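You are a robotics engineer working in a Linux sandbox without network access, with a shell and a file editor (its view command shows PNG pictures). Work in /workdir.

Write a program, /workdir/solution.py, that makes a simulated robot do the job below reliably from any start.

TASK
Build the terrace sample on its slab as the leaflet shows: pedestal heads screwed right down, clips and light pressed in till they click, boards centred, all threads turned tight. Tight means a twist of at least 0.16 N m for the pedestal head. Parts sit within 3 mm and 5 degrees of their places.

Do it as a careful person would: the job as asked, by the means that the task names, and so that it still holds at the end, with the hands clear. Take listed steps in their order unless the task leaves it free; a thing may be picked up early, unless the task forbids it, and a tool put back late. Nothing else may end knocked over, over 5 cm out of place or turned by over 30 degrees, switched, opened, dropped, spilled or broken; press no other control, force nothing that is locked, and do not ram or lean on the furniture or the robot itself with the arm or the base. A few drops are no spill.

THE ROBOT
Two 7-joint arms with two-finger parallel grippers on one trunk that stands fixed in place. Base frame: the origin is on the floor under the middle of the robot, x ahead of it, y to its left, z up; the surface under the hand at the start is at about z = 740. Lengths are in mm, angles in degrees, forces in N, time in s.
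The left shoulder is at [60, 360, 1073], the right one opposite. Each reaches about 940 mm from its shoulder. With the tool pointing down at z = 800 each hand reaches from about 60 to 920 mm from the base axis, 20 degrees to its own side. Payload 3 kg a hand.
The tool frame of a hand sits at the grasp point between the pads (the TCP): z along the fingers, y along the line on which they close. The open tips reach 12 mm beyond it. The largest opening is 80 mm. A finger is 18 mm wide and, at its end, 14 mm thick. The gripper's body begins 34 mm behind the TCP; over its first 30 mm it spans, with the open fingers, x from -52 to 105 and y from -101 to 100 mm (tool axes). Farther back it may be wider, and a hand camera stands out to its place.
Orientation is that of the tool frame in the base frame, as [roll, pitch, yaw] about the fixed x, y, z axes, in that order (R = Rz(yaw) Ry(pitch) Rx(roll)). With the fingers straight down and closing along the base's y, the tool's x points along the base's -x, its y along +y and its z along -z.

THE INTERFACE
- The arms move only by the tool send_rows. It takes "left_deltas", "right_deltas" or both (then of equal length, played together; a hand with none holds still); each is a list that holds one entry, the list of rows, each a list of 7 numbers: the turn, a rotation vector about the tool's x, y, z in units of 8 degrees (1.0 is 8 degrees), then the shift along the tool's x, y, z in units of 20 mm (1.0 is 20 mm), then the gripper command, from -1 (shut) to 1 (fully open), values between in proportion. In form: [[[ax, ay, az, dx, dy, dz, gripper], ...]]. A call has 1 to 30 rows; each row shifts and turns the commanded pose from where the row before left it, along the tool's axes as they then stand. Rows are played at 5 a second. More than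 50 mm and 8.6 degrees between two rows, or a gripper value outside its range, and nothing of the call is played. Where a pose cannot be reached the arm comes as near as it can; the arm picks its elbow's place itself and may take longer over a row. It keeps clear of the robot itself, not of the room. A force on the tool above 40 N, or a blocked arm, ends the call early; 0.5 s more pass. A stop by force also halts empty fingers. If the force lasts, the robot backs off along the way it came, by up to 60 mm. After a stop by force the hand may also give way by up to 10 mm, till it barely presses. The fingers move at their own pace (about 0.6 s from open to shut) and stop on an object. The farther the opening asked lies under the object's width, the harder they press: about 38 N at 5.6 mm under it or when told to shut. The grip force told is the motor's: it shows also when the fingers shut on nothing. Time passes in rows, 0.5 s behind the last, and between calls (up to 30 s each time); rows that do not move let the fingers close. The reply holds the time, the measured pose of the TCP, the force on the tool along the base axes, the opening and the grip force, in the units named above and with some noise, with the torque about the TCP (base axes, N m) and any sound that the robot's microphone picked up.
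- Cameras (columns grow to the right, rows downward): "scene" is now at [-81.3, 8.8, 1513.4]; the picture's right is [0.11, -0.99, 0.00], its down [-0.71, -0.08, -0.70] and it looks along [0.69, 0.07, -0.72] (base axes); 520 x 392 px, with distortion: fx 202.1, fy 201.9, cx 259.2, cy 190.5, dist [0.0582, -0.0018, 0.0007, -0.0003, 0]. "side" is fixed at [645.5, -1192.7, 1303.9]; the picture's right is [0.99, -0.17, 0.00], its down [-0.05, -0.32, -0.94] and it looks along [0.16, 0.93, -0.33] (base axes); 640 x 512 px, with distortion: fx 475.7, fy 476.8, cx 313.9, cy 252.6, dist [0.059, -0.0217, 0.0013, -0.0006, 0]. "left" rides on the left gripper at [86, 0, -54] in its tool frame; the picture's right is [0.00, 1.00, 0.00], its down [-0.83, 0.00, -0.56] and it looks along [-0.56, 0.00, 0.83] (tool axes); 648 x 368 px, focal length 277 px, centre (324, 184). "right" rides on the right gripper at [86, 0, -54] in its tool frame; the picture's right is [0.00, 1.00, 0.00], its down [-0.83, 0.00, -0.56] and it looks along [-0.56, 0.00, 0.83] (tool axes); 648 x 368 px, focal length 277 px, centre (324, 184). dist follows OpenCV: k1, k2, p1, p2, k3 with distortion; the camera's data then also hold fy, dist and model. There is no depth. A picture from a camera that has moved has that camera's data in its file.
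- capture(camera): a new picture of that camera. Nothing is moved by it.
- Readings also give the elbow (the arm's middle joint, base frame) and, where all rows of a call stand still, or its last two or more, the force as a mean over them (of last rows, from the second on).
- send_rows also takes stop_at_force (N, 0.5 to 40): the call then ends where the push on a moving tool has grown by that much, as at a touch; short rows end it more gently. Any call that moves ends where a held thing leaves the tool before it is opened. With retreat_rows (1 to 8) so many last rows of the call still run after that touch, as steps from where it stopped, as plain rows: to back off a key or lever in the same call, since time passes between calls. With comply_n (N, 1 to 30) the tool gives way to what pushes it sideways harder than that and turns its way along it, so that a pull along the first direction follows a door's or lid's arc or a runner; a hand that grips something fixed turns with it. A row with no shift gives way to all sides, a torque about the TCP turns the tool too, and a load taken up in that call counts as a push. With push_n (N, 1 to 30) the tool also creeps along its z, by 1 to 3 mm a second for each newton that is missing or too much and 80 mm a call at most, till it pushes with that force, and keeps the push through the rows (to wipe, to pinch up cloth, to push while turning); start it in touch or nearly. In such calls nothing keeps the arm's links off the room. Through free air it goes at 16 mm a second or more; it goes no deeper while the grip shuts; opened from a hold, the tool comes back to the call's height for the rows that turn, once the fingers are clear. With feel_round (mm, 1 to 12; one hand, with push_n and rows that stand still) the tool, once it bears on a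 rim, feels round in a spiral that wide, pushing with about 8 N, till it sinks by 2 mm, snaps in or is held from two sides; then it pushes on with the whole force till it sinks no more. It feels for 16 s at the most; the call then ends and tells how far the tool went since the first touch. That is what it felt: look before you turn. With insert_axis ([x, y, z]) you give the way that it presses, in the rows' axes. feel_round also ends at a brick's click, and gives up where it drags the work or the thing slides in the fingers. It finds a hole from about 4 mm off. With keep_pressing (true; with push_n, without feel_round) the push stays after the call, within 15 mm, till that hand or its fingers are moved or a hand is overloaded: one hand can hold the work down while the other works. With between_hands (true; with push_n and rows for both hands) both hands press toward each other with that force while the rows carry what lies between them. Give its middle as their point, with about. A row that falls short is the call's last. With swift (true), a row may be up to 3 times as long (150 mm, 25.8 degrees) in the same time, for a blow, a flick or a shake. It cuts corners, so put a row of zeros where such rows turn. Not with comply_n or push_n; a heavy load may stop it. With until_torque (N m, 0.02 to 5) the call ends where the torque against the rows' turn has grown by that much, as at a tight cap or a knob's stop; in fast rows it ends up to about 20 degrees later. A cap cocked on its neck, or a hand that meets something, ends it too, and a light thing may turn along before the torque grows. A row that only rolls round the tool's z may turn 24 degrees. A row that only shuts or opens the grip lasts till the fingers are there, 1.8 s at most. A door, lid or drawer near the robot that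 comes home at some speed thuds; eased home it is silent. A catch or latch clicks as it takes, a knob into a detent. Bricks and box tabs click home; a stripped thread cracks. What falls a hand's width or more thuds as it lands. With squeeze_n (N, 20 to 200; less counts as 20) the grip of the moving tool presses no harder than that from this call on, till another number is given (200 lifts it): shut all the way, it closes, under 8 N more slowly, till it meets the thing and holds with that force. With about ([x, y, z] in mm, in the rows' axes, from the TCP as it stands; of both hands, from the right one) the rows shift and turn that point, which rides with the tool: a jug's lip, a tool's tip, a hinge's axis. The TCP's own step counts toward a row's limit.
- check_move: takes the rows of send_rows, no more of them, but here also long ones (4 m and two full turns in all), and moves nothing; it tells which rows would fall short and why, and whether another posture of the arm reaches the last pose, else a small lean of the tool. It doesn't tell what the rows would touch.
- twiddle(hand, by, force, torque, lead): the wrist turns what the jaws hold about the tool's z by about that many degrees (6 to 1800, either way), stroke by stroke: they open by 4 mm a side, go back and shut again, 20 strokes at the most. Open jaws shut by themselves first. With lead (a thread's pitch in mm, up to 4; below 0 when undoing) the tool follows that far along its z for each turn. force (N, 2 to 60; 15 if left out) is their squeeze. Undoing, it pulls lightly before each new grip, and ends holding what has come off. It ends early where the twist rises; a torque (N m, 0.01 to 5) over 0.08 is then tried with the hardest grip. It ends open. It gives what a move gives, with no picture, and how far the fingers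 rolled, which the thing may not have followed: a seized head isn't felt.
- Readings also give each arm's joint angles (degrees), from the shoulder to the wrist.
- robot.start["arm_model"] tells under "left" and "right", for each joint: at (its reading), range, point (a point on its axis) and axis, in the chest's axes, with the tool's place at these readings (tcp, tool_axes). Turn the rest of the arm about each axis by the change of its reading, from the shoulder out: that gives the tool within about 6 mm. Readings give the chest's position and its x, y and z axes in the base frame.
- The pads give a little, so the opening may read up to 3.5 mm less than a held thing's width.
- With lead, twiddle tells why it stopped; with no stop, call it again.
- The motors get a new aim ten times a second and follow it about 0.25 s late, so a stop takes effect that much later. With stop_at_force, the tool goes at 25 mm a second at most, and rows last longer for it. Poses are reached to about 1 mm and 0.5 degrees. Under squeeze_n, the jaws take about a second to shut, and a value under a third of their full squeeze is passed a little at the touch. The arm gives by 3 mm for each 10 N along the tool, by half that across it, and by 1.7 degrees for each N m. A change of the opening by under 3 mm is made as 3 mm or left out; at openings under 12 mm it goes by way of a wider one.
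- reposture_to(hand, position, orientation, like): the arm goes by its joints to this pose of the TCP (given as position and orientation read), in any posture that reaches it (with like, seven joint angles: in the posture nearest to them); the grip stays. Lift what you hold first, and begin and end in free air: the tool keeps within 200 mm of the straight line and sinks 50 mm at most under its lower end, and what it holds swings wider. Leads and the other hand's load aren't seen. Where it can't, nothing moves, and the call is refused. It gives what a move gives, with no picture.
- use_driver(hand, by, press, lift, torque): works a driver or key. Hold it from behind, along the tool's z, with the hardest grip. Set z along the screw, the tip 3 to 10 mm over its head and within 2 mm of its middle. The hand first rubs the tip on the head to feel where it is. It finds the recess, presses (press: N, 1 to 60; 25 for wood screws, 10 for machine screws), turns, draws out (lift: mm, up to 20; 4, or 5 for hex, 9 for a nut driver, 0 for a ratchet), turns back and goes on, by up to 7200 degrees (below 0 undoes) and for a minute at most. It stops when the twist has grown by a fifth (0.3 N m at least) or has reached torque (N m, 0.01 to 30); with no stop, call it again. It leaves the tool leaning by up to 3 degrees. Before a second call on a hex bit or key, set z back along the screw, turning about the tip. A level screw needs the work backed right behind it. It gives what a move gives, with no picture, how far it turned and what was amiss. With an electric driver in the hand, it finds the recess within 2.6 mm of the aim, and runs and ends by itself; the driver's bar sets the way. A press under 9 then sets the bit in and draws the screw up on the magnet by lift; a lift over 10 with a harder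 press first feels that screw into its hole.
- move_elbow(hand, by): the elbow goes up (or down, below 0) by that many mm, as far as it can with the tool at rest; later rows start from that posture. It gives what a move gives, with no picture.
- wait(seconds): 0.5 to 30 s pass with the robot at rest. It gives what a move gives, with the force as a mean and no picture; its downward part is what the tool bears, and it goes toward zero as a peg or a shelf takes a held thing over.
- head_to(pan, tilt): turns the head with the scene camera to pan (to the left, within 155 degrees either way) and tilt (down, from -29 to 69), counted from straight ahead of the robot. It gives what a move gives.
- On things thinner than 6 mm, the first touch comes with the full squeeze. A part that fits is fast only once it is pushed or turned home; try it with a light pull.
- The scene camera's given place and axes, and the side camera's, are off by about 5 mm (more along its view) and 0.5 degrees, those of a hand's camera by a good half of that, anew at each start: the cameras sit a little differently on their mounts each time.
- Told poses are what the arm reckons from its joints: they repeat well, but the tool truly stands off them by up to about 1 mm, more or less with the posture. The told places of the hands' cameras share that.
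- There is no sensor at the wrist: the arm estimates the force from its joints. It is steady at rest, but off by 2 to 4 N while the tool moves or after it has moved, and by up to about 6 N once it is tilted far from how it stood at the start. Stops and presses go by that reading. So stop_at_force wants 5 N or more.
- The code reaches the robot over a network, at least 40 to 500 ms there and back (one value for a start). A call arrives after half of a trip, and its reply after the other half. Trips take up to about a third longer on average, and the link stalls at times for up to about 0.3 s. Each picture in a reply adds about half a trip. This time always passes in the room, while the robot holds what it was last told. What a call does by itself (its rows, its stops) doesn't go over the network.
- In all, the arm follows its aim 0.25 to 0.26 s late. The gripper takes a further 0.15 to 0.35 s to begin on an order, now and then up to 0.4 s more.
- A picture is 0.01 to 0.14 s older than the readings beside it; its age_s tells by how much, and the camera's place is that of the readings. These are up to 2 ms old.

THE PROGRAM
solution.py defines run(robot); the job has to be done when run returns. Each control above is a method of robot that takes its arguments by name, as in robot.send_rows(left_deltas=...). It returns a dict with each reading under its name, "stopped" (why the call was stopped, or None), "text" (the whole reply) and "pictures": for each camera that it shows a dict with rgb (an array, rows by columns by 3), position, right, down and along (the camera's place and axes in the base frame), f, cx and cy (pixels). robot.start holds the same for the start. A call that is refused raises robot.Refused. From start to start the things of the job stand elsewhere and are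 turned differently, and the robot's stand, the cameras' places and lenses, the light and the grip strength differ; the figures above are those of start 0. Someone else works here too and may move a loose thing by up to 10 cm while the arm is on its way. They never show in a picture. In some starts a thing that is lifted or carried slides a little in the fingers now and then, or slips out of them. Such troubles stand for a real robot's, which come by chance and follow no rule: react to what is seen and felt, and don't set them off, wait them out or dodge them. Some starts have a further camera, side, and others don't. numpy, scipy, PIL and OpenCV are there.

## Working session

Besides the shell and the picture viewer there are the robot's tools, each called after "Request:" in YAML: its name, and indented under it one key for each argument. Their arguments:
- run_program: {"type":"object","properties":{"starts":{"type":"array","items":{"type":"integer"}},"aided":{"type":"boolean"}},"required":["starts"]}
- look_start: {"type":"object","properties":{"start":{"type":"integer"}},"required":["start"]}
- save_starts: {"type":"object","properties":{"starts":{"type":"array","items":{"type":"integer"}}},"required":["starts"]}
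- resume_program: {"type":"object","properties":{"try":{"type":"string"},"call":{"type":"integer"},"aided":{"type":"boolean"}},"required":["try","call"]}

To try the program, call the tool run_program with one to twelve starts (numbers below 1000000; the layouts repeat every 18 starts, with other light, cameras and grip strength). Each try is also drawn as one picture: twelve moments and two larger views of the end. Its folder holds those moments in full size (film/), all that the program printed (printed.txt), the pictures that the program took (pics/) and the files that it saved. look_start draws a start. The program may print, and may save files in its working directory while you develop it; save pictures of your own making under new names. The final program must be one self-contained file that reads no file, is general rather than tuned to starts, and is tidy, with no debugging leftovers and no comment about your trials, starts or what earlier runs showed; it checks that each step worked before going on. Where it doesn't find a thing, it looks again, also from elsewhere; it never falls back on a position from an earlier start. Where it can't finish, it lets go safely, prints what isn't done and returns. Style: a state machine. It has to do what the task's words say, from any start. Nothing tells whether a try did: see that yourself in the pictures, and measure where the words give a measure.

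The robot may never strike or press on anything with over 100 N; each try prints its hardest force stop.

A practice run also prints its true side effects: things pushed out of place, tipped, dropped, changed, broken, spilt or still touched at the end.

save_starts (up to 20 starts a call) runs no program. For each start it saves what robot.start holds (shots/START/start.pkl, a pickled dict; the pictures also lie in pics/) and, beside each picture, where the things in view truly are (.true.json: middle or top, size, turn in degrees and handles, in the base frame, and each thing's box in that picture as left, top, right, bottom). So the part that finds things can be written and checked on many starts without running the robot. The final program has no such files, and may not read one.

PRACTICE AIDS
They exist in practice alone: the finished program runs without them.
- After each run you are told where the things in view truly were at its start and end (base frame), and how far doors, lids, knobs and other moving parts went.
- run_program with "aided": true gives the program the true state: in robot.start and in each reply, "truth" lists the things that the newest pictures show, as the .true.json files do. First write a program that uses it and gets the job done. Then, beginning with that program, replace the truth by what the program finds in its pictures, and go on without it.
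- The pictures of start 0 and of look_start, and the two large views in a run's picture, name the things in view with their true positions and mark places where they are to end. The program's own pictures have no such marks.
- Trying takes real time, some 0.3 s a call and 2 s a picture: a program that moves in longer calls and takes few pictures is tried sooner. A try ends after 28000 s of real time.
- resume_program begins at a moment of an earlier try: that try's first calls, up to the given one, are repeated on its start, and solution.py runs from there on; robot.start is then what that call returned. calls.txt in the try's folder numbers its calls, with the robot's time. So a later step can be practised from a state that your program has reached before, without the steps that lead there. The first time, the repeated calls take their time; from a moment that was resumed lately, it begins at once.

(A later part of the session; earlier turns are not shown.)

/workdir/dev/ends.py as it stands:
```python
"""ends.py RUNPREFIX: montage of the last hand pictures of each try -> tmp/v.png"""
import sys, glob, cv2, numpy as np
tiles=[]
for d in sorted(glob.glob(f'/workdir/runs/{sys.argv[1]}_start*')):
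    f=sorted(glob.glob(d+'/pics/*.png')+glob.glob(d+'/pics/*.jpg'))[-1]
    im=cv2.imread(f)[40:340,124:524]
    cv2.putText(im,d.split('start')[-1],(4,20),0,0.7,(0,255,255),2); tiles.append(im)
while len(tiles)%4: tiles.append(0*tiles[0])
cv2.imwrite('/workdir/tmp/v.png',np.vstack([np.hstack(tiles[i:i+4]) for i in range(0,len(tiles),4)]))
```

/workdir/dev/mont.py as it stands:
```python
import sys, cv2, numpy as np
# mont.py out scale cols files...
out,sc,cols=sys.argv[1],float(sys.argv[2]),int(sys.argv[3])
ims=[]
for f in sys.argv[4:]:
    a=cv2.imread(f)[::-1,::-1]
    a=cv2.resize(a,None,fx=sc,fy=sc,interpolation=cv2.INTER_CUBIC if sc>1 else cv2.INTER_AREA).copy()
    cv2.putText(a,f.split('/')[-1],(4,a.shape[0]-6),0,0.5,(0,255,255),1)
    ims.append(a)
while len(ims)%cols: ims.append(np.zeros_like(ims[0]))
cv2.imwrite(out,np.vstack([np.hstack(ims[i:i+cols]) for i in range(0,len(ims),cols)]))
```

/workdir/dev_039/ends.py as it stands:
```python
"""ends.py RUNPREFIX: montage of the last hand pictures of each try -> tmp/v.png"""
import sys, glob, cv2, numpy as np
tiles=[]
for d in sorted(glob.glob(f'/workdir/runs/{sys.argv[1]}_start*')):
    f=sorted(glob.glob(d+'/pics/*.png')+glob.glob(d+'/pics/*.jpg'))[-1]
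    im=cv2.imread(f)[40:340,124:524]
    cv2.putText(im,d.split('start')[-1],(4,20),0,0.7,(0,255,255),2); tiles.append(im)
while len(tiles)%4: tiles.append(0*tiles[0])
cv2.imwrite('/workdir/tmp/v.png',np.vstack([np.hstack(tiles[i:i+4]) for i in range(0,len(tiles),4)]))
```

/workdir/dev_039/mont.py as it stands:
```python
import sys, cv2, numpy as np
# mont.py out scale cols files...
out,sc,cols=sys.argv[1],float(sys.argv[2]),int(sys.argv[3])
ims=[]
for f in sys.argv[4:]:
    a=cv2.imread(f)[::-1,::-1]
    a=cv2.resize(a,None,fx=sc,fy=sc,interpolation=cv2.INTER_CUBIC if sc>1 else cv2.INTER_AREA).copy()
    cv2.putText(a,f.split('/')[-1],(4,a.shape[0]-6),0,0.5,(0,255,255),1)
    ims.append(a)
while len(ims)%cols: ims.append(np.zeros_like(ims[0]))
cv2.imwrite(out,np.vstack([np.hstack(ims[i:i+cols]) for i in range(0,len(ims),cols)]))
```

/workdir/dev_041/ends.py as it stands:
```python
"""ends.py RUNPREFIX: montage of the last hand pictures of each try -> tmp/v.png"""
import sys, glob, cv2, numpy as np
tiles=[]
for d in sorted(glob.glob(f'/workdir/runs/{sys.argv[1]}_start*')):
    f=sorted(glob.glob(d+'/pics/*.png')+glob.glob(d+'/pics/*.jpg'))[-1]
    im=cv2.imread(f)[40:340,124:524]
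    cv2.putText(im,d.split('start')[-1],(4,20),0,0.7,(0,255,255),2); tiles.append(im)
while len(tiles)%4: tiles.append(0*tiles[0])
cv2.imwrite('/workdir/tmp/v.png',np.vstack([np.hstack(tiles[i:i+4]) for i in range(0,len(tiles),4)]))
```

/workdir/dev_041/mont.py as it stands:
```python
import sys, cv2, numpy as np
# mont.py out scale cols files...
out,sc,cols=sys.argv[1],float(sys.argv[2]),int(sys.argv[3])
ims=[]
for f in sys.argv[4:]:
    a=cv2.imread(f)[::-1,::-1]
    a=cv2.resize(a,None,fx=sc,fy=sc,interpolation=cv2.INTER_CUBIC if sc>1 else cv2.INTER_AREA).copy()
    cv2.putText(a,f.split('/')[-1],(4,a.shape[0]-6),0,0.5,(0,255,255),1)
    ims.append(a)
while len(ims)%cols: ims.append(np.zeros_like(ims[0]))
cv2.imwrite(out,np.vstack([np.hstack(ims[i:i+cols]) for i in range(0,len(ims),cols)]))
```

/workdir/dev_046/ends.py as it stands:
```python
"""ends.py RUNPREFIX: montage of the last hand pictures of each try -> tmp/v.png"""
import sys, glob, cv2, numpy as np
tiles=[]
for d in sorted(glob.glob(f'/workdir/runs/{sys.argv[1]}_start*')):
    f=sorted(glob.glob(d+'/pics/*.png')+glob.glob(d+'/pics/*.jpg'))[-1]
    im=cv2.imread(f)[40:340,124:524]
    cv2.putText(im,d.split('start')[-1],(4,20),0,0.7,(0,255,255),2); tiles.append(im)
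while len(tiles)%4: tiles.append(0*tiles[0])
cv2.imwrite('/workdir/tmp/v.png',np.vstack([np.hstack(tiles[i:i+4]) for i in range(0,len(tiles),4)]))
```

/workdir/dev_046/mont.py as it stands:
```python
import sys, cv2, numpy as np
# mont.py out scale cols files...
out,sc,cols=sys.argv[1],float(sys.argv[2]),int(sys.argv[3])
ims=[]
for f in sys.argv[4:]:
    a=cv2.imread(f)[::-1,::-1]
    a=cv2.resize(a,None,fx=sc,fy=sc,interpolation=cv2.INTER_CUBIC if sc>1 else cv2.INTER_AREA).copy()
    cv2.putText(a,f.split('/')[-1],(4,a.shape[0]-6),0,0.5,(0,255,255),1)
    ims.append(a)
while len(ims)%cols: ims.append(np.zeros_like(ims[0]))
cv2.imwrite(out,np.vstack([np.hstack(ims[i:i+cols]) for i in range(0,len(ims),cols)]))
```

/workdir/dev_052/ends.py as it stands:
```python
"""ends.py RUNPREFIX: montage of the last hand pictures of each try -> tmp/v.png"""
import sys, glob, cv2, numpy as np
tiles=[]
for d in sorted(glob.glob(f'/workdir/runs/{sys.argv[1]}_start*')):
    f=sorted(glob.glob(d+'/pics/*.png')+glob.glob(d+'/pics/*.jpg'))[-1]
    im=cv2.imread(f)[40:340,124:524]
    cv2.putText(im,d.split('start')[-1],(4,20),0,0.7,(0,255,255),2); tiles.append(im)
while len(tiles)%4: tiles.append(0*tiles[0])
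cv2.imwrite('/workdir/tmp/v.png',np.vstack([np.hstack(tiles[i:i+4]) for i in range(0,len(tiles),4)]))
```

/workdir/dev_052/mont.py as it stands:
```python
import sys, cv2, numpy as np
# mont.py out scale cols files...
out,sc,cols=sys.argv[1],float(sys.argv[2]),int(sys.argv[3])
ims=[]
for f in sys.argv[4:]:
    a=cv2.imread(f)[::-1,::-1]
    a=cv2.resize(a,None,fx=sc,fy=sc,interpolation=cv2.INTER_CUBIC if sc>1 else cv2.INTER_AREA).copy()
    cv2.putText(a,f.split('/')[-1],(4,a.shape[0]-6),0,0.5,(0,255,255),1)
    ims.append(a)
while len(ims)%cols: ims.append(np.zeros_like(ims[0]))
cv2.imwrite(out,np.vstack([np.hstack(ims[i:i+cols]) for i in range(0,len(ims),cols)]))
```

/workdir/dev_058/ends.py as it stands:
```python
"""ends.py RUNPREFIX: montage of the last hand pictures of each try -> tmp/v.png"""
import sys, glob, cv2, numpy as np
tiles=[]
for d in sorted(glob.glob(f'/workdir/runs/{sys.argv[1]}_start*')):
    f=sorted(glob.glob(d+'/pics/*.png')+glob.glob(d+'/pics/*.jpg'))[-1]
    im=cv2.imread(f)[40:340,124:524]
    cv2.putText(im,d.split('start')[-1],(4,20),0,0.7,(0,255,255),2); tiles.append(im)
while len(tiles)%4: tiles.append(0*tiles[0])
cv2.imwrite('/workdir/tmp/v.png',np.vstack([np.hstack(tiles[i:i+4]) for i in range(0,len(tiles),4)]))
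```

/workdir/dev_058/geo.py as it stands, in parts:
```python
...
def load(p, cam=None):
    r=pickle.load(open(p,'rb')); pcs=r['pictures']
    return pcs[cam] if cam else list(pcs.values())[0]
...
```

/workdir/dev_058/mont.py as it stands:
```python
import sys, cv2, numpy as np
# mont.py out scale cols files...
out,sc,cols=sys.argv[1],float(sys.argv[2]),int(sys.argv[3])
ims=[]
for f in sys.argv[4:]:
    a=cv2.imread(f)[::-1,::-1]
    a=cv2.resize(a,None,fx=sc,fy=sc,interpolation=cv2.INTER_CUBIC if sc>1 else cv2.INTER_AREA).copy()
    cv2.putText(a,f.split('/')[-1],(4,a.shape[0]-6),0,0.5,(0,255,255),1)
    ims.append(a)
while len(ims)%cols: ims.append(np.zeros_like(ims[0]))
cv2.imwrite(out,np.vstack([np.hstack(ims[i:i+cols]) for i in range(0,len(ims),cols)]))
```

View /workdir/tmp/v.png

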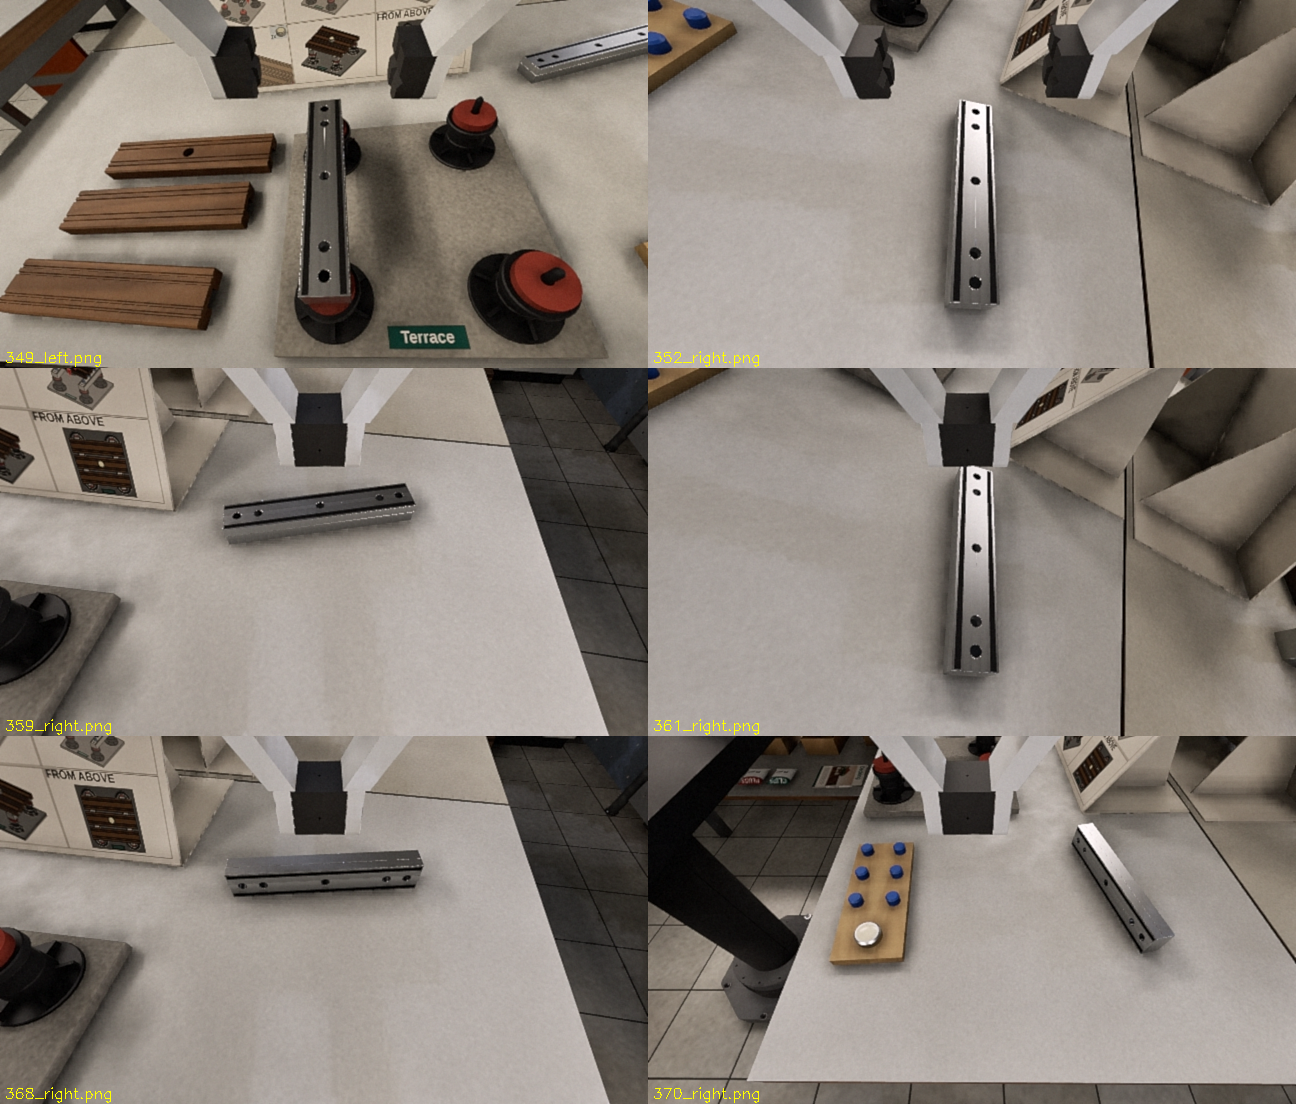

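```bash
cd /workdir && cat runs/058_start271/printed.txt | cut -c1-300; echo; cat runs/058_start275/printed.txt | cut -c1-300; grep -n wait runs/058_start271/calls.txt runs/058_start275/calls.txt; for r in 271 275; do awk '/capture/{n++; printf "%d:%d ", $1, n}' runs/058_start$r/calls.txt | cut -c1-400; echo; done
```

```text
GRASP: the left arm was stopped: stopped in row 4 (left hand): the force on the tool passed its limit at 40 N (the readings are from after the stop); the commanded pose is now the measured one
RECOVER: the head left the fingers
CARRY: the head left the fingers
CARRY: the light left the fingers

GRASP: the left arm was stopped: stopped in row 4 (left hand): the force on the tool passed its limit at 40 N (the readings are from after the stop); the commanded pose is now the measured one
GRASP: the jaws didn't close on the pad
LOWER: the board doesn't go into its place
RETURN_SLAB: the left arm was stopped: stopped in row 11 (left hand): the force on the tool passed its limit at 40 N (the readings are from after the stop); the commanded pose is now the measured one
runs/058_start271/calls.txt:45:45 94.5 s wait
runs/058_start271/calls.txt:47:47 97.9 s wait
runs/058_start271/calls.txt:72:72 156.1 s wait
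runs/058_start271/calls.txt:621:621 1050.0 s wait
runs/058_start275/calls.txt:228:228 455.9 s wait
runs/058_start275/calls.txt:271:271 529.5 s wait
runs/058_start275/calls.txt:511:511 904.5 s wait
runs/058_start275/calls.txt:597:597 1035.7 s wait
3:1 5:2 7:3 10:4 12:5 14:6 16:7 19:8 21:9 24:10 36:11 39:12 52:13 54:14 56:15 58:16 60:17 62:18 65:19 75:20 77:21 79:22 86:23 88:24 90:25 93:26 95:27 97:28 100:29 106:30 108:31 110:32 112:33 114:34 117:35 124:36 157:37 160:38 168:39 201:40 203:41 210:42 243:43 245:44 252:45 285:46 287:47 295:48 304:49 311:50 320:51 323:52 330:53 338:54 340:55 347:56 356:57 358:58 365:59 373:60 376:61 384:62 392:63

3:1 5:2 7:3 10:4 12:5 14:6 16:7 19:8 21:9 24:10 36:11 39:12 46:13 79:14 82:15 89:16 122:17 124:18 131:19 164:20 166:21 173:22 206:23 208:24 215:25 224:26 231:27 238:28 246:29 249:30 256:31 264:32 266:33 274:34 281:35 289:36 291:37 298:38 306:39 309:40 315:41 317:42 324:43 334:44 337:45 344:46 352:47 355:48 362:49 375:50 377:51 384:52 396:53 399:54 406:55 420:56 422:57 429:58 444:59 446:60 453:61 4
```

```bash
cd /workdir && sed -n 36,50p runs/058_start271/calls.txt; echo; sed -n 222,232p runs/058_start275/calls.txt; echo; sed -n 590,610p runs/058_start275/calls.txt; f1=($(ls runs/058_start271/pics/*.png | grep -v /000_ | sort -t/ -k4 -n)); f2=($(ls runs/058_start275/pics/*.png | grep -v /000_ | sort -t/ -k4 -n)); python3 dev/mont.py tmp/v.png 1 2 ${f1[11]} ${f1[13]} ${f2[25]} ${f2[26]}
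```

```text
36 76.0 s capture
37 80.6 s send_rows
38 84.7 s send_rows
39 84.8 s capture
40 86.5 s send_rows
41 87.3 s send_rows
42 89.9 s send_rows
43 91.4 s send_rows
44 92.9 s send_rows
45 94.5 s wait
46 96.3 s send_rows
47 97.9 s wait
48 99.2 s send_rows
49 100.6 s send_rows
50 104.2 s send_rows

222 444.3 s send_rows
223 449.0 s send_rows
224 449.2 s capture
225 451.5 s send_rows
226 452.4 s send_rows
227 454.2 s send_rows
228 455.9 s wait
229 457.4 s send_rows
230 461.4 s send_rows
231 461.6 s capture
232 466.2 s send_rows

590 1019.1 s send_rows
591 1021.0 s send_rows
592 1021.2 s capture
593 1025.1 s send_rows
594 1028.6 s send_rows
595 1031.1 s send_rows
596 1034.0 s send_rows
597 1035.7 s wait
598 1037.2 s send_rows
599 1039.7 s send_rows
600 1042.2 s send_rows
601 1046.5 s send_rows
602 1047.8 s send_rows
603 1050.7 s send_rows
604 1050.9 s capture
605 1052.4 s send_rows
606 1052.6 s capture
607 1056.3 s send_rows
608 1059.6 s send_rows
609 1061.3 s send_rows
610 1063.4 s send_rows
```

View /workdir/tmp/v.png

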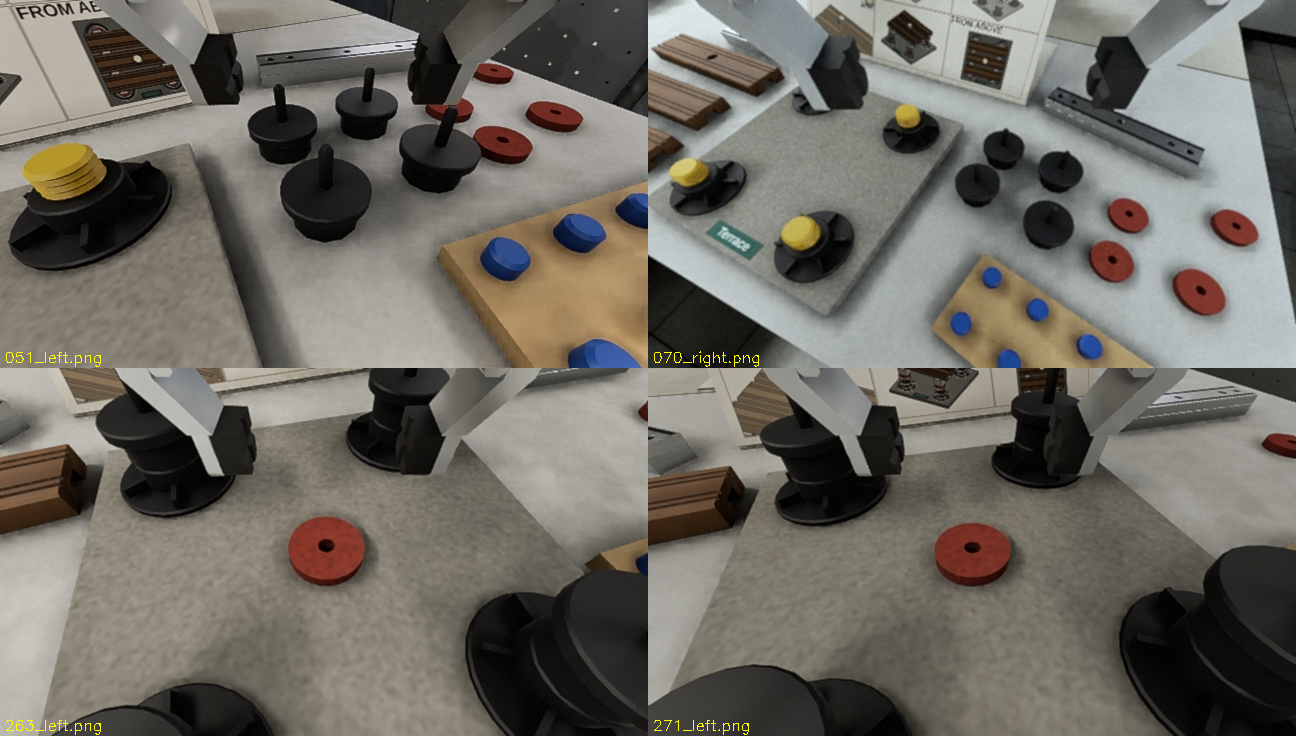

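```bash
cd /workdir && for r in $(ls -d runs/*/ ); do if [ -f $r/log2.txt ] && grep -q " RETURN_SLAB " $r/log2.txt; then echo $r; grep " RETURN_SLAB " $r/log2.txt | grep -E "n(1[5-9]|2[0-9]|30) .*76[0-9]\.[0-9]\]" | cut -c1-200 | tail -2; fi; done 2>/dev/null | tail -70; grep -n "GRASP" runs/059_start275/log2.txt | sed -n 26,34p | cut -c1-200
```

```text
runs/012_start4/
runs/012_start5/
runs/012_start7/
runs/012_start8/
runs/013_start10/
runs/013_start11/
runs/013_start12/
runs/013_start14/
runs/013_start15/
runs/013_start16/
runs/013_start17/
runs/022_start109/
runs/022_start110/
  493 RETURN_SLAB t886.1 l n21 [569.8, 59.6, 760.3] [180.0, 11.0, -178.3] F[-16.3, -0.1, -0.1] Tz0.24 w79.6 
runs/022_start112/
runs/022_start113/
runs/022_start114/
runs/022_start115/
runs/026_start116/
runs/026_start118/
  531 RETURN_SLAB t884.2 l n19 [575.4, 57.8, 760.4] [-179.9, 11.1, 179.2] F[-20.0, 3.2, 1.7] Tz-0.16 w79.7 
runs/026_start120/
runs/026_start122/
runs/026_start124/
  544 RETURN_SLAB t863.7 l n19 [574.0, 47.1, 761.8] [-179.9, 10.8, -179.9] F[-20.9, 0.5, -0.2] Tz0.18 w80.0 
runs/026_start125/
runs/030_start119/
runs/031_start121/
runs/033_start119/
runs/038_start115/
runs/038_start202/
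runs/038_start205/
  680 RETURN_SLAB t1523.7 l n17 [576.3, 86.9, 761.0] [179.9, 11.4, 173.0] F[-17.7, 2.4, 0.5] Tz0.18 w79.9 J[-3, 41, 27, 119, -60, 22, 66] 
runs/038_start208/
  536 RETURN_SLAB t863.5 l n20 [577.2, 60.6, 760.4] [180.0, 11.2, 179.0] F[-18.5, 0.3, 0.8] Tz0.27 w79.6 J[19, 38, 9, 119, -37, 17, 59] 
runs/038_start209/
  584 RETURN_SLAB t973.4 l n16 [582.2, 56.4, 760.3] [179.8, 11.4, 176.5] F[-16.9, 1.8, -2.2] Tz-0.17 w80.0 J[20, 39, 8, 118, -36, 16, 56] 
runs/040_start212/
runs/040_start230/
runs/040_start231/
runs/040_start232/
runs/040_start233/
runs/040_start235/
runs/040_start236/
runs/040_start238/
runs/040_start239/
runs/040_start240/
  610 RETURN_SLAB t1152.1 l n23 [548.3, 67.8, 760.5] [179.7, 11.0, 177.6] F[1.1, -1.7, -0.5] Tz0.07 w79.9 J[58, 38, -22, 125, 30, 12, 10] ['stopped in row 11 (left hand): the force on the tool passed 
runs/042_start231/
runs/042_start240/
  708 RETURN_SLAB t1381.7 l n22 [587.0, 64.4, 760.2] [179.9, 11.3, 177.4] F[-19.3, 0.5, 0.8] Tz0.09 w79.6 J[19, 39, 8, 118, -35, 17, 56] 
runs/042_start250/
runs/044_start241/
runs/045_start241/
runs/047_start258/
runs/047_start260/
runs/047_start263/
runs/052_start254/
  640 RETURN_SLAB t1099.4 l n21 [567.6, 59.6, 760.9] [-179.9, 11.0, -179.4] F[-19.6, -0.4, 1.5] Tz0.22 w80.0 J[50, 38, -17, 122, 16, 13, 23] 
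runs/052_start256/
runs/053_start257/
runs/055_start257/
runs/057_start257/
runs/059_start271/
runs/059_start274/
runs/059_start275/
  573 RETURN_SLAB t992.4 l n17 [569.3, 55.0, 760.0] [-180.0, 11.0, 179.2] F[-18.7, -1.3, -1.6] Tz0.14 w79.6 J[45, 38, -12, 122, 5, 12, 30] 
461:  208 GRASP t422.0 r n6 [686.7, -286.1, 770.2] [-179.8, 0.0, -150.3] F[0.5, -2.1, 1.6] Tz0.07 w53.6 J[0, 41, 7, 107, -9, 32, -17] 
462:  209 GRASP t422.9 r n1 [686.3, -286.2, 769.9] [-179.8, 0.0, -150.3] F[0.3, -1.7, 1.7] Tz0.06 w53.6 J[0, 41, 7, 107, -9, 32, -17] 
463:  210 GRASP t424.4 r n4 [688.3, -285.6, 753.8] [-179.8, 0.0, -150.3] F[0.1, 0.4, 1.5] Tz-0.02 w53.6 J[0, 43, 6, 106, -9, 31, -17] 
464:  211 GRASP t426.3 r n1 [688.3, -285.6, 754.1] [-179.8, 0.0, -150.3] F[0.1, 0.5, 2.1] Tz-0.02 w38.2 J[0, 43, 6, 106, -9, 31, -17] 
465:  212 GRASP t427.8 r n4 [688.3, -285.0, 773.8] [-179.8, -0.1, -150.3] F[0.7, -0.3, 1.6] Tz-0.07 w38.2 J[0, 41, 7, 107, -8, 33, -17] 
482:GRASP
483:  224 GRASP t452.6 l n6 [681.9, 54.0, 784.8] [-179.8, -0.1, 164.6] F[-1.5, 0.8, -1.5] Tz-0.11 w54.0 J[20, 48, 7, 91, -7, 42, 15] 
484:  225 GRASP t453.6 l n1 [681.8, 54.0, 785.0] [-179.8, -0.1, 164.5] F[-2.1, 0.8, -1.3] Tz-0.1 w54.0 J[20, 48, 7, 91, -7, 42, 15] 
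485:  226 GRASP t455.1 l n4 [682.7, 55.1, 768.7] [-179.8, -0.1, 164.6] F[-0.5, -0.8, -1.6] Tz0.22 w54.0 J[21, 50, 6, 90, -7, 41, 15] 
```

```bash
cd /workdir && cat dev/w_log.py | head -120; ls runs/059_start274; tail -30 runs/059_start274/log2.txt | cut -c1-220
```

```text
# ================= dev wrapper =================
import sys, io, pickle, time, traceback, base64, zlib, os
np.set_printoptions(precision=1, suppress=True, linewidth=220)
KINDS = {k.name: k for k in (SLAB, BORE, *LOOSE_KINDS)}
TRUE_NAME = {'slab': 'pedestal slab', 'head': 'pedestal head', 'pad': 'joist pad', 'joist': 'aluminium joist', 'clip': 'board clip',
             'board': 'reeded teak', 'drilled board': 'drilled teak', 'light': 'light', 'holder': 'holder'}
DEV = dict(calls=0, truth=[], shots=0, state=None, job=None, rec=[])


class Spy:
    def __init__(self, robot):
        self._r = robot; self.start = robot.start; self.Refused = robot.Refused

    def send_rows(self, **k):
        DEV['calls'] += 1
        job = DEV['job']; key = job.seats.index(job.seat) if job and job.seat else None
        if DEV['state'] == 'CARRY' and DROPS.get(key) and DROPS[key][0] > 1: DROPS[key][0] -= 1
        elif DEV['state'] == 'CARRY' and DROPS.get(key):
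            side = next(n for n in k if n.endswith('deltas')); rows = k[side][0]; n = max(2, min(len(rows), round(DROPS[key].pop(0) * len(rows))))
            rows = [row[:6] + [min(1, job.plan.part.kind.opening / 40 - 0.9) if i >= n - 3 else row[6]] for i, row in enumerate(rows[:n])]
            r = self._r.send_rows(**{side: [rows]}); DEV['calls'] += 1
            r = self._r.send_rows(**{side: [[[0, 0, 0, 0, 0, 0, -1]] * 4]}); r['stopped'] = 'practice drop'
            print('    ! practice drop at', r[side[:-6] + 'position']); return r
        r = self._r.send_rows(**k)
        extra = [l[:110] for l in r['text'].split('\n') if not l.startswith(('left_', 'right_', 'chest', 'head p', 'clock', 'left joints', 'right joints', 'stops so far'))]
        for side in ('left', 'right'):
            if side + '_deltas' in k:
                LOG2.write(f"  {DEV['calls']} {DEV['state']} t{r['clock']} {side[0]} n{len(k[side+'_deltas'][0])} {r[side+'_position']} {r[side+'_orientation']} F{r[side+'_force']} Tz{r[side+'_wrist_torque'][2]} w{r[side+'_width']} J{[round(a) for a in r[side+'_joint angles']]} {extra or ''}\n")
        if extra and not all('asked' in e or 'snap' in e for e in extra): print('    !', DEV['calls'], extra)
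        return r

    def wait(self, **k):
        DEV['calls'] += 1
        return self._r.wait(**k)

    def _other(self, name, k):
        DEV['calls'] += 1
        try: r = getattr(self._r, name)(**k)
        except self.Refused as e: print('    !', name, 'refused', str(e)[:150]); raise
        h = k['hand']; print('    ~', DEV['calls'], name, r[h + '_position'], [round(a) for a in r[h + '_joint angles']], r['stopped'] or '')
        return r

    def move_elbow(self, **k): return self._other('move_elbow', k)

    def reposture_to(self, **k): return self._other('reposture_to', k)

    def capture(self, camera):
        DEV['calls'] += 1
        r = self._r.capture(camera=camera)
        DEV['truth'] = r.get('truth', [])
        job = DEV['job']; pic = dict(r['pictures'][camera]); pic['rgb'] = cv2.imencode('.png', pic['rgb'])[1].tobytes()
        arm = job.arms[camera == 'right']
        DEV['rec'].append(dict(call=DEV['calls'], state=DEV['state'], side=camera, pic=pic, truth=DEV['truth'], mount=arm.mount, width=arm.width, tool=arm.pose,
                               seat=job.seats.index(job.seat) if job.seat else None, table=job.world.table,
                               part=job.world.parts.index(job.plan.part) if job.plan and job.plan.part in job.world.parts else None,
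                               parts=[(p.kind.name, p.pose, 'arm' if isinstance(p.bearer, Arm) else 'slab' if p.bearer else None) for p in job.world.parts]))
        return r


def versus(part):
    c = [t for t in DEV['truth'] if TRUE_NAME[part.kind.name] in t['name'] and ('holder' in t['name']) == (part.kind is HOLDER)]
    if not c: return f'{part.kind.name} {part.at} (no truth)'
    s = part.skin; mid = (s.max(0) + s.min(0)) / 2
    t = min(c, key=lambda t: norm(t['centre'] - mid))
    yaw = f" dyaw {wrap(heading(part.pose[:, 0]) - t['yaw'], 90):.1f}" if part.kind.period else ''
    return f"{part.kind.name} {part.at} err {mid - t['centre']}{yaw} tilt {tilt(part.pose):.1f}/{t['tilt']}"


class Saver(pickle.Pickler):
    def persistent_id(self, o):
        if isinstance(o, Kind): return ('kind', o.name)
        if isinstance(o, Link): return ('link', '')
        if isinstance(o, Shot): return ('none', '')
        if isinstance(o, State): return ('state', o.name)
        if isinstance(o, type) and o.__name__ in ('Arm', 'World', 'Part', 'Seat', 'Plan', 'Hold', 'CrossHold', 'StemHold'): return ('class', o.__name__)


def save_job(job):
    f = io.BytesIO(); Saver(f).dump({k: v for k, v in job.__dict__.items()}); return f.getvalue()


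def load_job(job, data):
    class Loader(pickle.Unpickler):
        def persistent_load(self, pid):
            return {'kind': lambda n: KINDS[n], 'link': lambda n: job.link, 'none': lambda n: None, 'state': lambda n: State[n], 'class': lambda n: globals()[n]}[pid[0]](pid[1])
    job.__dict__.update(Loader(io.BytesIO(data)).load())


_fit = fit
def fit(shots, part, others, slack, *a, **k):
    r = _fit(shots, part, others, slack, *a, **k)
    d = inverse(part.pose) @ r.pose
    LOG2.write(f"      fit {part.kind.name} at {part.at} moved {d[:3, 3]} {rotation_vector(d[:3, :3])} {r.count}/{r.expected}={r.share:.2f} L{r.lengthwise:.2f}\n")
    return r


def run(robot):
    global LOG2
    out = sys.stdout; sys.stdout = open('log.txt', 'w', buffering=1); LOG2 = open('log2.txt', 'w', buffering=1)
    saves = {}
    try:
        state = State.FIND_SLAB
        if RESUME:
            DEV['calls'], name, data = pickle.loads(zlib.decompress(base64.b64decode(RESUME)))
            job = Job.__new__(Job); job.lost = None; job.visits = Counter(); job.link = Link(Spy(robot)); load_job(job, data); job.world.slab_home = job.__dict__.get('slab_home', getattr(job.world, 'slab_home', None)); state = State[DROPS.get('state', name)]
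        else:
            job = Job(Spy(robot))
        DEV['job'] = job
        while state is not State.DONE:
            DEV['state'] = state.name; c0 = time.process_time()
            saves[DEV['calls'], state.name] = save_job(job)
            if STOP(job, state): break
            LOG2.write(f'{state.name}\n'); n = DEV['calls']; shots = len(DEV['rec'])
            new = job.step(state)
            line = f"[{n}] t{job.link.reading['clock']:.0f} {state.name}>{new.name} cpu{time.process_time() - c0:.1f}"
            p = job.plan
            if state is State.CHOOSE and p: line += f" seat{job.seats.index(job.seat)} {p.arm.side} {p.part.kind.name} {p.part.at} {p.hold} turn {p.turn} cost {p.cost:.0f} {f'RELAY {p.resting_place[:3, 3]} {tilt(p.resting_place):.0f}' if p.resting_place is not None else ''}"
            elif len(DEV['rec']) > shots:
calls.txt
film
film.png
log.txt
log2.txt
pics
printed.txt
saves.pkl
shots.pkl
solution.py
      fit board at [786.9  84.2 835.7] moved [ 2.2 -1.7 -0.4] [ 0.   0.  -0.1] 62/75=0.83 L0.96
  575 CENTRE t906.0 l n10 [451.4, 481.8, 997.7] [-179.6, -0.2, 179.5] F[1.7, -1.7, 1.0] Tz0.14 w79.6 J[-2, -18, -15, 150, -6, 49, -13] 
  576 CENTRE t909.6 r n15 [791.4, -51.7, 882.4] [-179.8, 0.1, -88.5] F[0.2, 0.8, 2.4] Tz0.17 w0.0 J[35, 64, -25, 49, 24, 71, -76] 
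  577 CENTRE t911.2 r n5 [791.3, -52.2, 856.6] [-179.9, 0.0, -88.6] F[-0.1, -0.2, 0.2] Tz0.33 w0.0 J[34, 66, -24, 49, 24, 69, -76] 
  578 CENTRE t912.8 r n5 [791.3, -46.1, 856.3] [-179.9, 0.0, -88.6] F[0.6, -0.3, 0.4] Tz0.14 w0.0 J[34, 67, -24, 47, 23, 70, -76] 
  579 CENTRE t913.9 r n3 [791.3, -45.0, 856.4] [-179.9, 0.0, -88.6] F[0.6, 0.4, 0.7] Tz0.2 w0.0 J[34, 67, -24, 46, 23, 70, -75] 
  580 CENTRE t915.5 r n5 [791.7, -52.5, 895.7] [180.0, 0.0, -88.6] F[0.3, 0.1, 0.8] Tz0.15 w0.0 J[34, 63, -24, 48, 22, 72, -76] 
  581 CENTRE t918.3 r n11 [643.3, 30.2, 990.9] [-179.8, 0.3, -146.1] F[0.4, -0.1, 0.7] Tz0.12 w63.1 J[64, 38, -40, 85, 26, 66, -14] 
      fit slab at [721.2  82.4 740.7] moved [-0.5  0.7 -0.4] [0.  0.  0.1] 141/175=0.81 L0.80
      fit board at [784.6  84.7 835.3] moved [ 0.3  0.4 -0. ] [ 0.   0.  -0.1] 68/79=0.86 L0.92
      fit board at [654.2  81.2 835.9] moved [ 4.6 -0.4 -0.2] [0.  0.  0.1] 114/133=0.86 L0.91
  583 CENTRE t920.9 r n9 [658.7, -57.8, 880.8] [-179.9, -0.1, -88.3] F[1.2, 0.7, 0.7] Tz0.18 w0.0 J[51, 38, -28, 98, 22, 50, -78] 
  584 CENTRE t922.4 r n5 [658.7, -58.1, 856.0] [-179.9, -0.1, -88.4] F[0.5, -0.6, 1.0] Tz0.33 w0.0 J[51, 40, -28, 98, 24, 48, -79] 
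  585 CENTRE t924.4 r n7 [658.5, -48.8, 855.7] [-179.9, -0.1, -88.4] F[0.5, -0.1, 0.9] Tz0.16 w0.0 J[52, 41, -28, 97, 24, 48, -78] 
  586 CENTRE t925.7 r n3 [658.5, -47.5, 855.9] [-179.9, -0.1, -88.4] F[0.5, -0.4, 0.9] Tz0.09 w0.0 J[52, 41, -28, 97, 24, 48, -78] 
  587 CENTRE t927.3 r n5 [658.6, -57.8, 895.5] [-179.9, -0.1, -88.4] F[0.3, -0.5, 0.7] Tz0.13 w0.0 J[52, 36, -29, 98, 22, 51, -78] 
  588 CENTRE t930.0 r n11 [643.4, 31.2, 991.2] [-180.0, 0.2, -146.0] F[0.9, 0.2, 0.5] Tz0.08 w63.1 J[65, 38, -41, 85, 26, 66, -14] 
      fit slab at [720.8  83.1 740.7] moved [ 0.2 -0.3 -0.3] [ 0.  0. -0.] 136/167=0.81 L0.80
      fit board at [653.9  81.1 835.7] moved [-0.3  0.1 -0.2] [0.  0.  0.1] 113/130=0.87 L0.91
      fit drilled board at [721.   82.9 835.8] moved [ 2.9 -0.9 -0. ] [ 0.   0.  -0.1] 70/75=0.93 L0.96
  590 CENTRE t932.8 r n9 [724.7, -54.7, 880.6] [-179.6, 0.0, -88.5] F[0.6, 0.2, -0.3] Tz0.2 w0.0 J[45, 48, -27, 80, 24, 57, -79] 
  591 CENTRE t934.4 r n5 [724.5, -54.3, 856.4] [-179.6, 0.0, -88.5] F[0.6, 1.0, 1.4] Tz0.38 w0.0 J[44, 50, -26, 80, 24, 55, -79] 
  592 CENTRE t936.2 r n6 [724.6, -48.1, 856.5] [-179.6, 0.0, -88.5] F[0.8, -0.9, 1.7] Tz0.15 w0.0 J[44, 51, -26, 79, 24, 56, -78] 
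  593 CENTRE t937.3 r n3 [724.4, -46.0, 856.0] [-179.6, 0.0, -88.5] F[0.1, -0.9, 0.5] Tz0.18 w0.0 J[44, 51, -26, 78, 24, 56, -78] 
  594 CENTRE t938.9 r n5 [724.7, -54.6, 895.7] [-179.6, 0.0, -88.5] F[1.1, 0.2, 0.9] Tz0.04 w0.0 J[45, 47, -28, 80, 23, 59, -79] 
  595 CENTRE t941.7 r n11 [643.3, 31.1, 990.7] [-179.9, 0.0, -146.0] F[1.2, 0.5, 0.1] Tz0.12 w63.5 J[64, 38, -40, 85, 25, 66, -14] 
      fit slab at [721.   82.8 740.7] moved [-0.   0.  -0.4] [ 0.  0. -0.] 137/169=0.81 L0.81
      fit drilled board at [720.   82.8 835.7] moved [-0.6 -0.1  0.1] [0.  0.  0.2] 66/70=0.94 L0.96
PARK
  597 PARK t945.1 r n13 [451.0, -480.0, 998.3] [179.6, 0.3, -179.5] F[0.5, 0.6, 0.9] Tz0.11 w63.5 J[42, -34, -59, 148, -35, 56, 9] 
```

```bash
cd /workdir && python3 dev/ends.py 058 && echo ok
```

```text
ok
```

View /workdir/tmp/v.png

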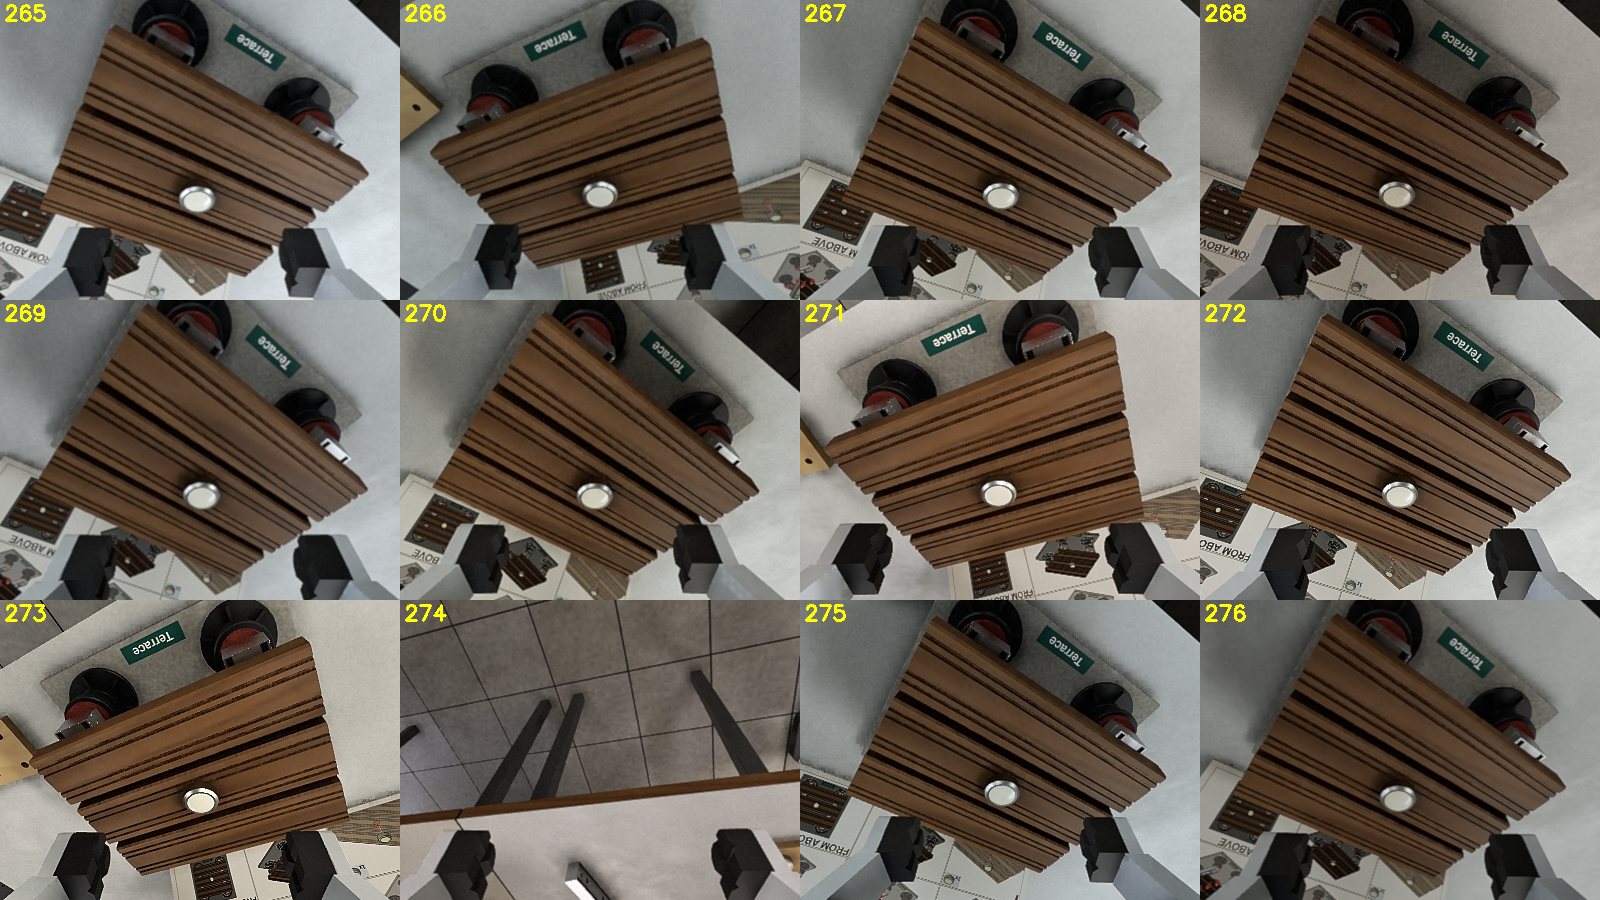

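```bash
cd /workdir && cat > dev/offs.py <<'EOF'
import pickle, sys, glob, numpy as np, os
np.set_printoptions(precision=1, suppress=True, linewidth=220)
for d in sorted(sum((glob.glob(f'/workdir/runs/{a}*') for a in sys.argv[1:]), [])):
    try: rec = pickle.load(open(d + '/shots.pkl', 'rb'))
    except Exception as e: continue
    tr = [r['truth'] for r in rec if r['truth']]
    if not tr: continue
    t = tr[-1]
    slab = [x for x in t if 'pedestal slab' in x['name']]
    if not slab: continue
    s = slab[0]; a = np.radians(s['yaw']); a = (a + np.pi/4) % (np.pi/2) - np.pi/4
    R = np.array([[np.cos(a), np.sin(a)], [-np.sin(a), np.cos(a)]])
    out = []
    for x in t:
        p = R @ (np.array(x['centre'][:2]) - s['centre'][:2])
        if 'teak' in x['name']: out.append(('B%d' % round(p[0] / 66), p - (66 * round(p[0] / 66), 0)))
        elif 'aluminium' in x['name']: out.append(('J%d' % np.sign(p[1]), p - (0, 80 * np.sign(p[1]))))
        elif 'light' in x['name'] and 'holder' not in x['name']: out.append(('L', p))
    print(os.path.basename(d), ' '.join(f'{n}{p}' for n, p in sorted(out, key=lambda o: o[0])))
EOF
python3 dev/offs.py 03 04 05; python3 - <<'EOF'
import pickle
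rec = pickle.load(open('/workdir/runs/059_start274/shots.pkl','rb'))
print(rec[-1]['truth'][:3])
EOF
```

```text
030_start119 B-1[-1.1 -0.7] B0[-1.  -0.1] B1[-1.8 -0.5] J-1[-0.5  0.8] J1[-1.5 -0.9] L[-1.  -0.1]
031_start121 B-1[-1.4  0. ] B0[-1.   0.1] B1[-1.7 -0.7] J-1[-1.3  0.7] J1[-0.8 -1.5]
033_start119 B-1[ 0.  -2.6] B-2[ 22.8 156.8] B0[-0.9 -1.1] J-1[-0.5  0.8] J1[-0.5 -0.8]
035_start9 B-1[ 0.4 -1.3] B0[0. 0.] B1[-0.4  1.3] J-1[0.5 0.1] J1[-0.5 -0.1] L[0. 0.]
037_start207 B-1[-17.8 286.4] B-3[ 21.1 285.8] B0[ 19.1 307.8] J-1[ 0.2 79. ] J1[ 90.8 267.5]
038_start115 B-1[-1.6 -0.4] B0[-1.8 -1.3] B1[-1.4 -0. ] J-1[-0.9  0.1] J1[-2.1 -0.5]
038_start202 B-1[-1.   0.3] B0[-0.9  2. ] B1[-0.9  0.7] J-1[0.2 0.9] J1[-1.2  0.1] L[-0.9  2. ]
038_start207 B-1[ 0.4 -1.3] B0[ 0.2 -1. ] B1[-0.1 -0.7] J-1[0.5 0.1] J1[-0.3 -1.1]
038_start208 B-1[-1.  -0.2] B0[-1. -0.] B1[-1.  -0.9] J-1[-0.6  1. ] J1[-0.4 -1. ]
038_start209 B-1[-0.1  0.5] B0[-1.  -0.1] B1[-0.9 -0.6] J-1[-0.9  0.8] J1[-0.1 -0.9]
042_start231 B-1[-1.   0.3] B0[-2.   0.1] B1[-2.  -0.2] J-1[-1.8  1. ] J1[-0.2 -0.9]
042_start240 B-1[-0.  -1.5] B0[-1.1  0.9] B1[-0.9  0.4] J-1[0.1 0.9] J1[-1.1 -1. ]
042_start241 B-1[0.6 0.2] B1[ 0.4 -0.1] B2[  -3.1 -202.6] J-1[0.3 0.6] J1[-0.3 -0.6]
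042_start250 B-1[-1. -1.] B0[-1.  0.] B1[-1. -1.] J-1[-1.  1.] J1[-1. -1.]
043_start241 B-1[-0.2 -0.8] B-1[-26.2  33.1] B1[-29.   -9.8] J-1[-0.1  0.7] J1[-0.1  1.3]
044_start241 B-1[-0.4  1.2] B0[-1.  -0.1] B1[-0.6 -1.3] J-1[-1.1  0.6] J1[ 0.1 -0.7]
045_start241 B-1[-1.2 -2. ] B0[-2.  -0.2] B1[-1.6 -0.3] J-1[0.3 0.6] J1[-2.3 -0.8]
047_start258 B-1[-1.1  0.5] B0[-1.1  0.9] B1[-1.9  0.4] J-1[-0.9  0.8] J1[-1.1 -1. ]
047_start260 B-1[-1.2 -0.9] B0[-1.  -0.1] B1[-0.7 -0.3] J-1[-0.1  0.7] J1[-0.9 -0.8]
047_start263 B-1[-0.2  0.4] B0[-1.1  0.9] B1[-0.9  0.5] J-1[-0.5  0.8] J1[-0.5 -0.8]
048_start263 B-1[ 16.9 301.3] B-2[ -9.7 320.9] B1[-12.8 299.4] J-1[-0.4 -0.2] J1[ 0.5 -0.8]
049_start263 B-1[ 16.9 301.3] B-2[ -9.7 320.9] B1[-12.8 299.4] J-1[-1.5  0.7] J1[ 0.5 -0.8]
051_start260 B-1[ 31.  300.3] B0[-21.2 288.2] B1[ -7.2 291.8] J-1[-1.3 -1.3] J1[ 0.5 -0.8]
052_start254 B-1[-1.   0.2] B0[-1.  1.] B1[-1.  -0.1] J-1[-1.4  1. ] J1[-0.6  0. ]
052_start256 B-1[-0.  -0.8] B0[-1. -1.] B1[-1.   0.9] J-1[-0.4  1. ] J1[-0.6 -1. ]
052_start257 B-1[0. 0.] B0[0. 0.] B1[0. 1.] J-1[1. 1.] J1[-1.  1.]
052_start261 B-1[ 0.2 -0.3] B0[0. 0.] B1[-0.1 -0.7] J-1[0.5 0.1] J1[0.5 0.1]
059_start271 B-1[-0.1 -0.5] B0[-1.1  0.9] B1[-0.9  0.4] J-1[0.1 0.9] J1[-0.2  0.1]
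059_start274 B-1[-1.   0.2] B0[-1.  1.] B1[-1.   0.9] J-1[-0.4  1. ] J1[-0.6 -1. ]
059_start275 B-1[-1.  -1.2] B0[-1. -0.] B1[-1.   1.1] J-1[-0.6  1. ] J1[-1.4 -1. ]
[{'name': 'pedestal slab', 'centre': [721.0, 82.0, 766.0], 'size': [270.0, 270.0, 53.0], 'yaw': -89.0, 'tilt': 0, 'foot_top_z': [740.0, 793.0]}, {'name': 'joist pad', 'centre': [631.0, 159.0, 807.0], 'size': [42.0, 40.0, 8.0], 'yaw': -62.0, 'tilt': 0, 'foot_top_z': [803.0, 811.0]}, {'name': 'joist pad', 'centre': [634.0, 0.0, 807.0], 'size': [42.0, 40.0, 8.0], 'yaw': -78.0, 'tilt': 0, 'foot_top_z': [803.0, 811.0]}]
```

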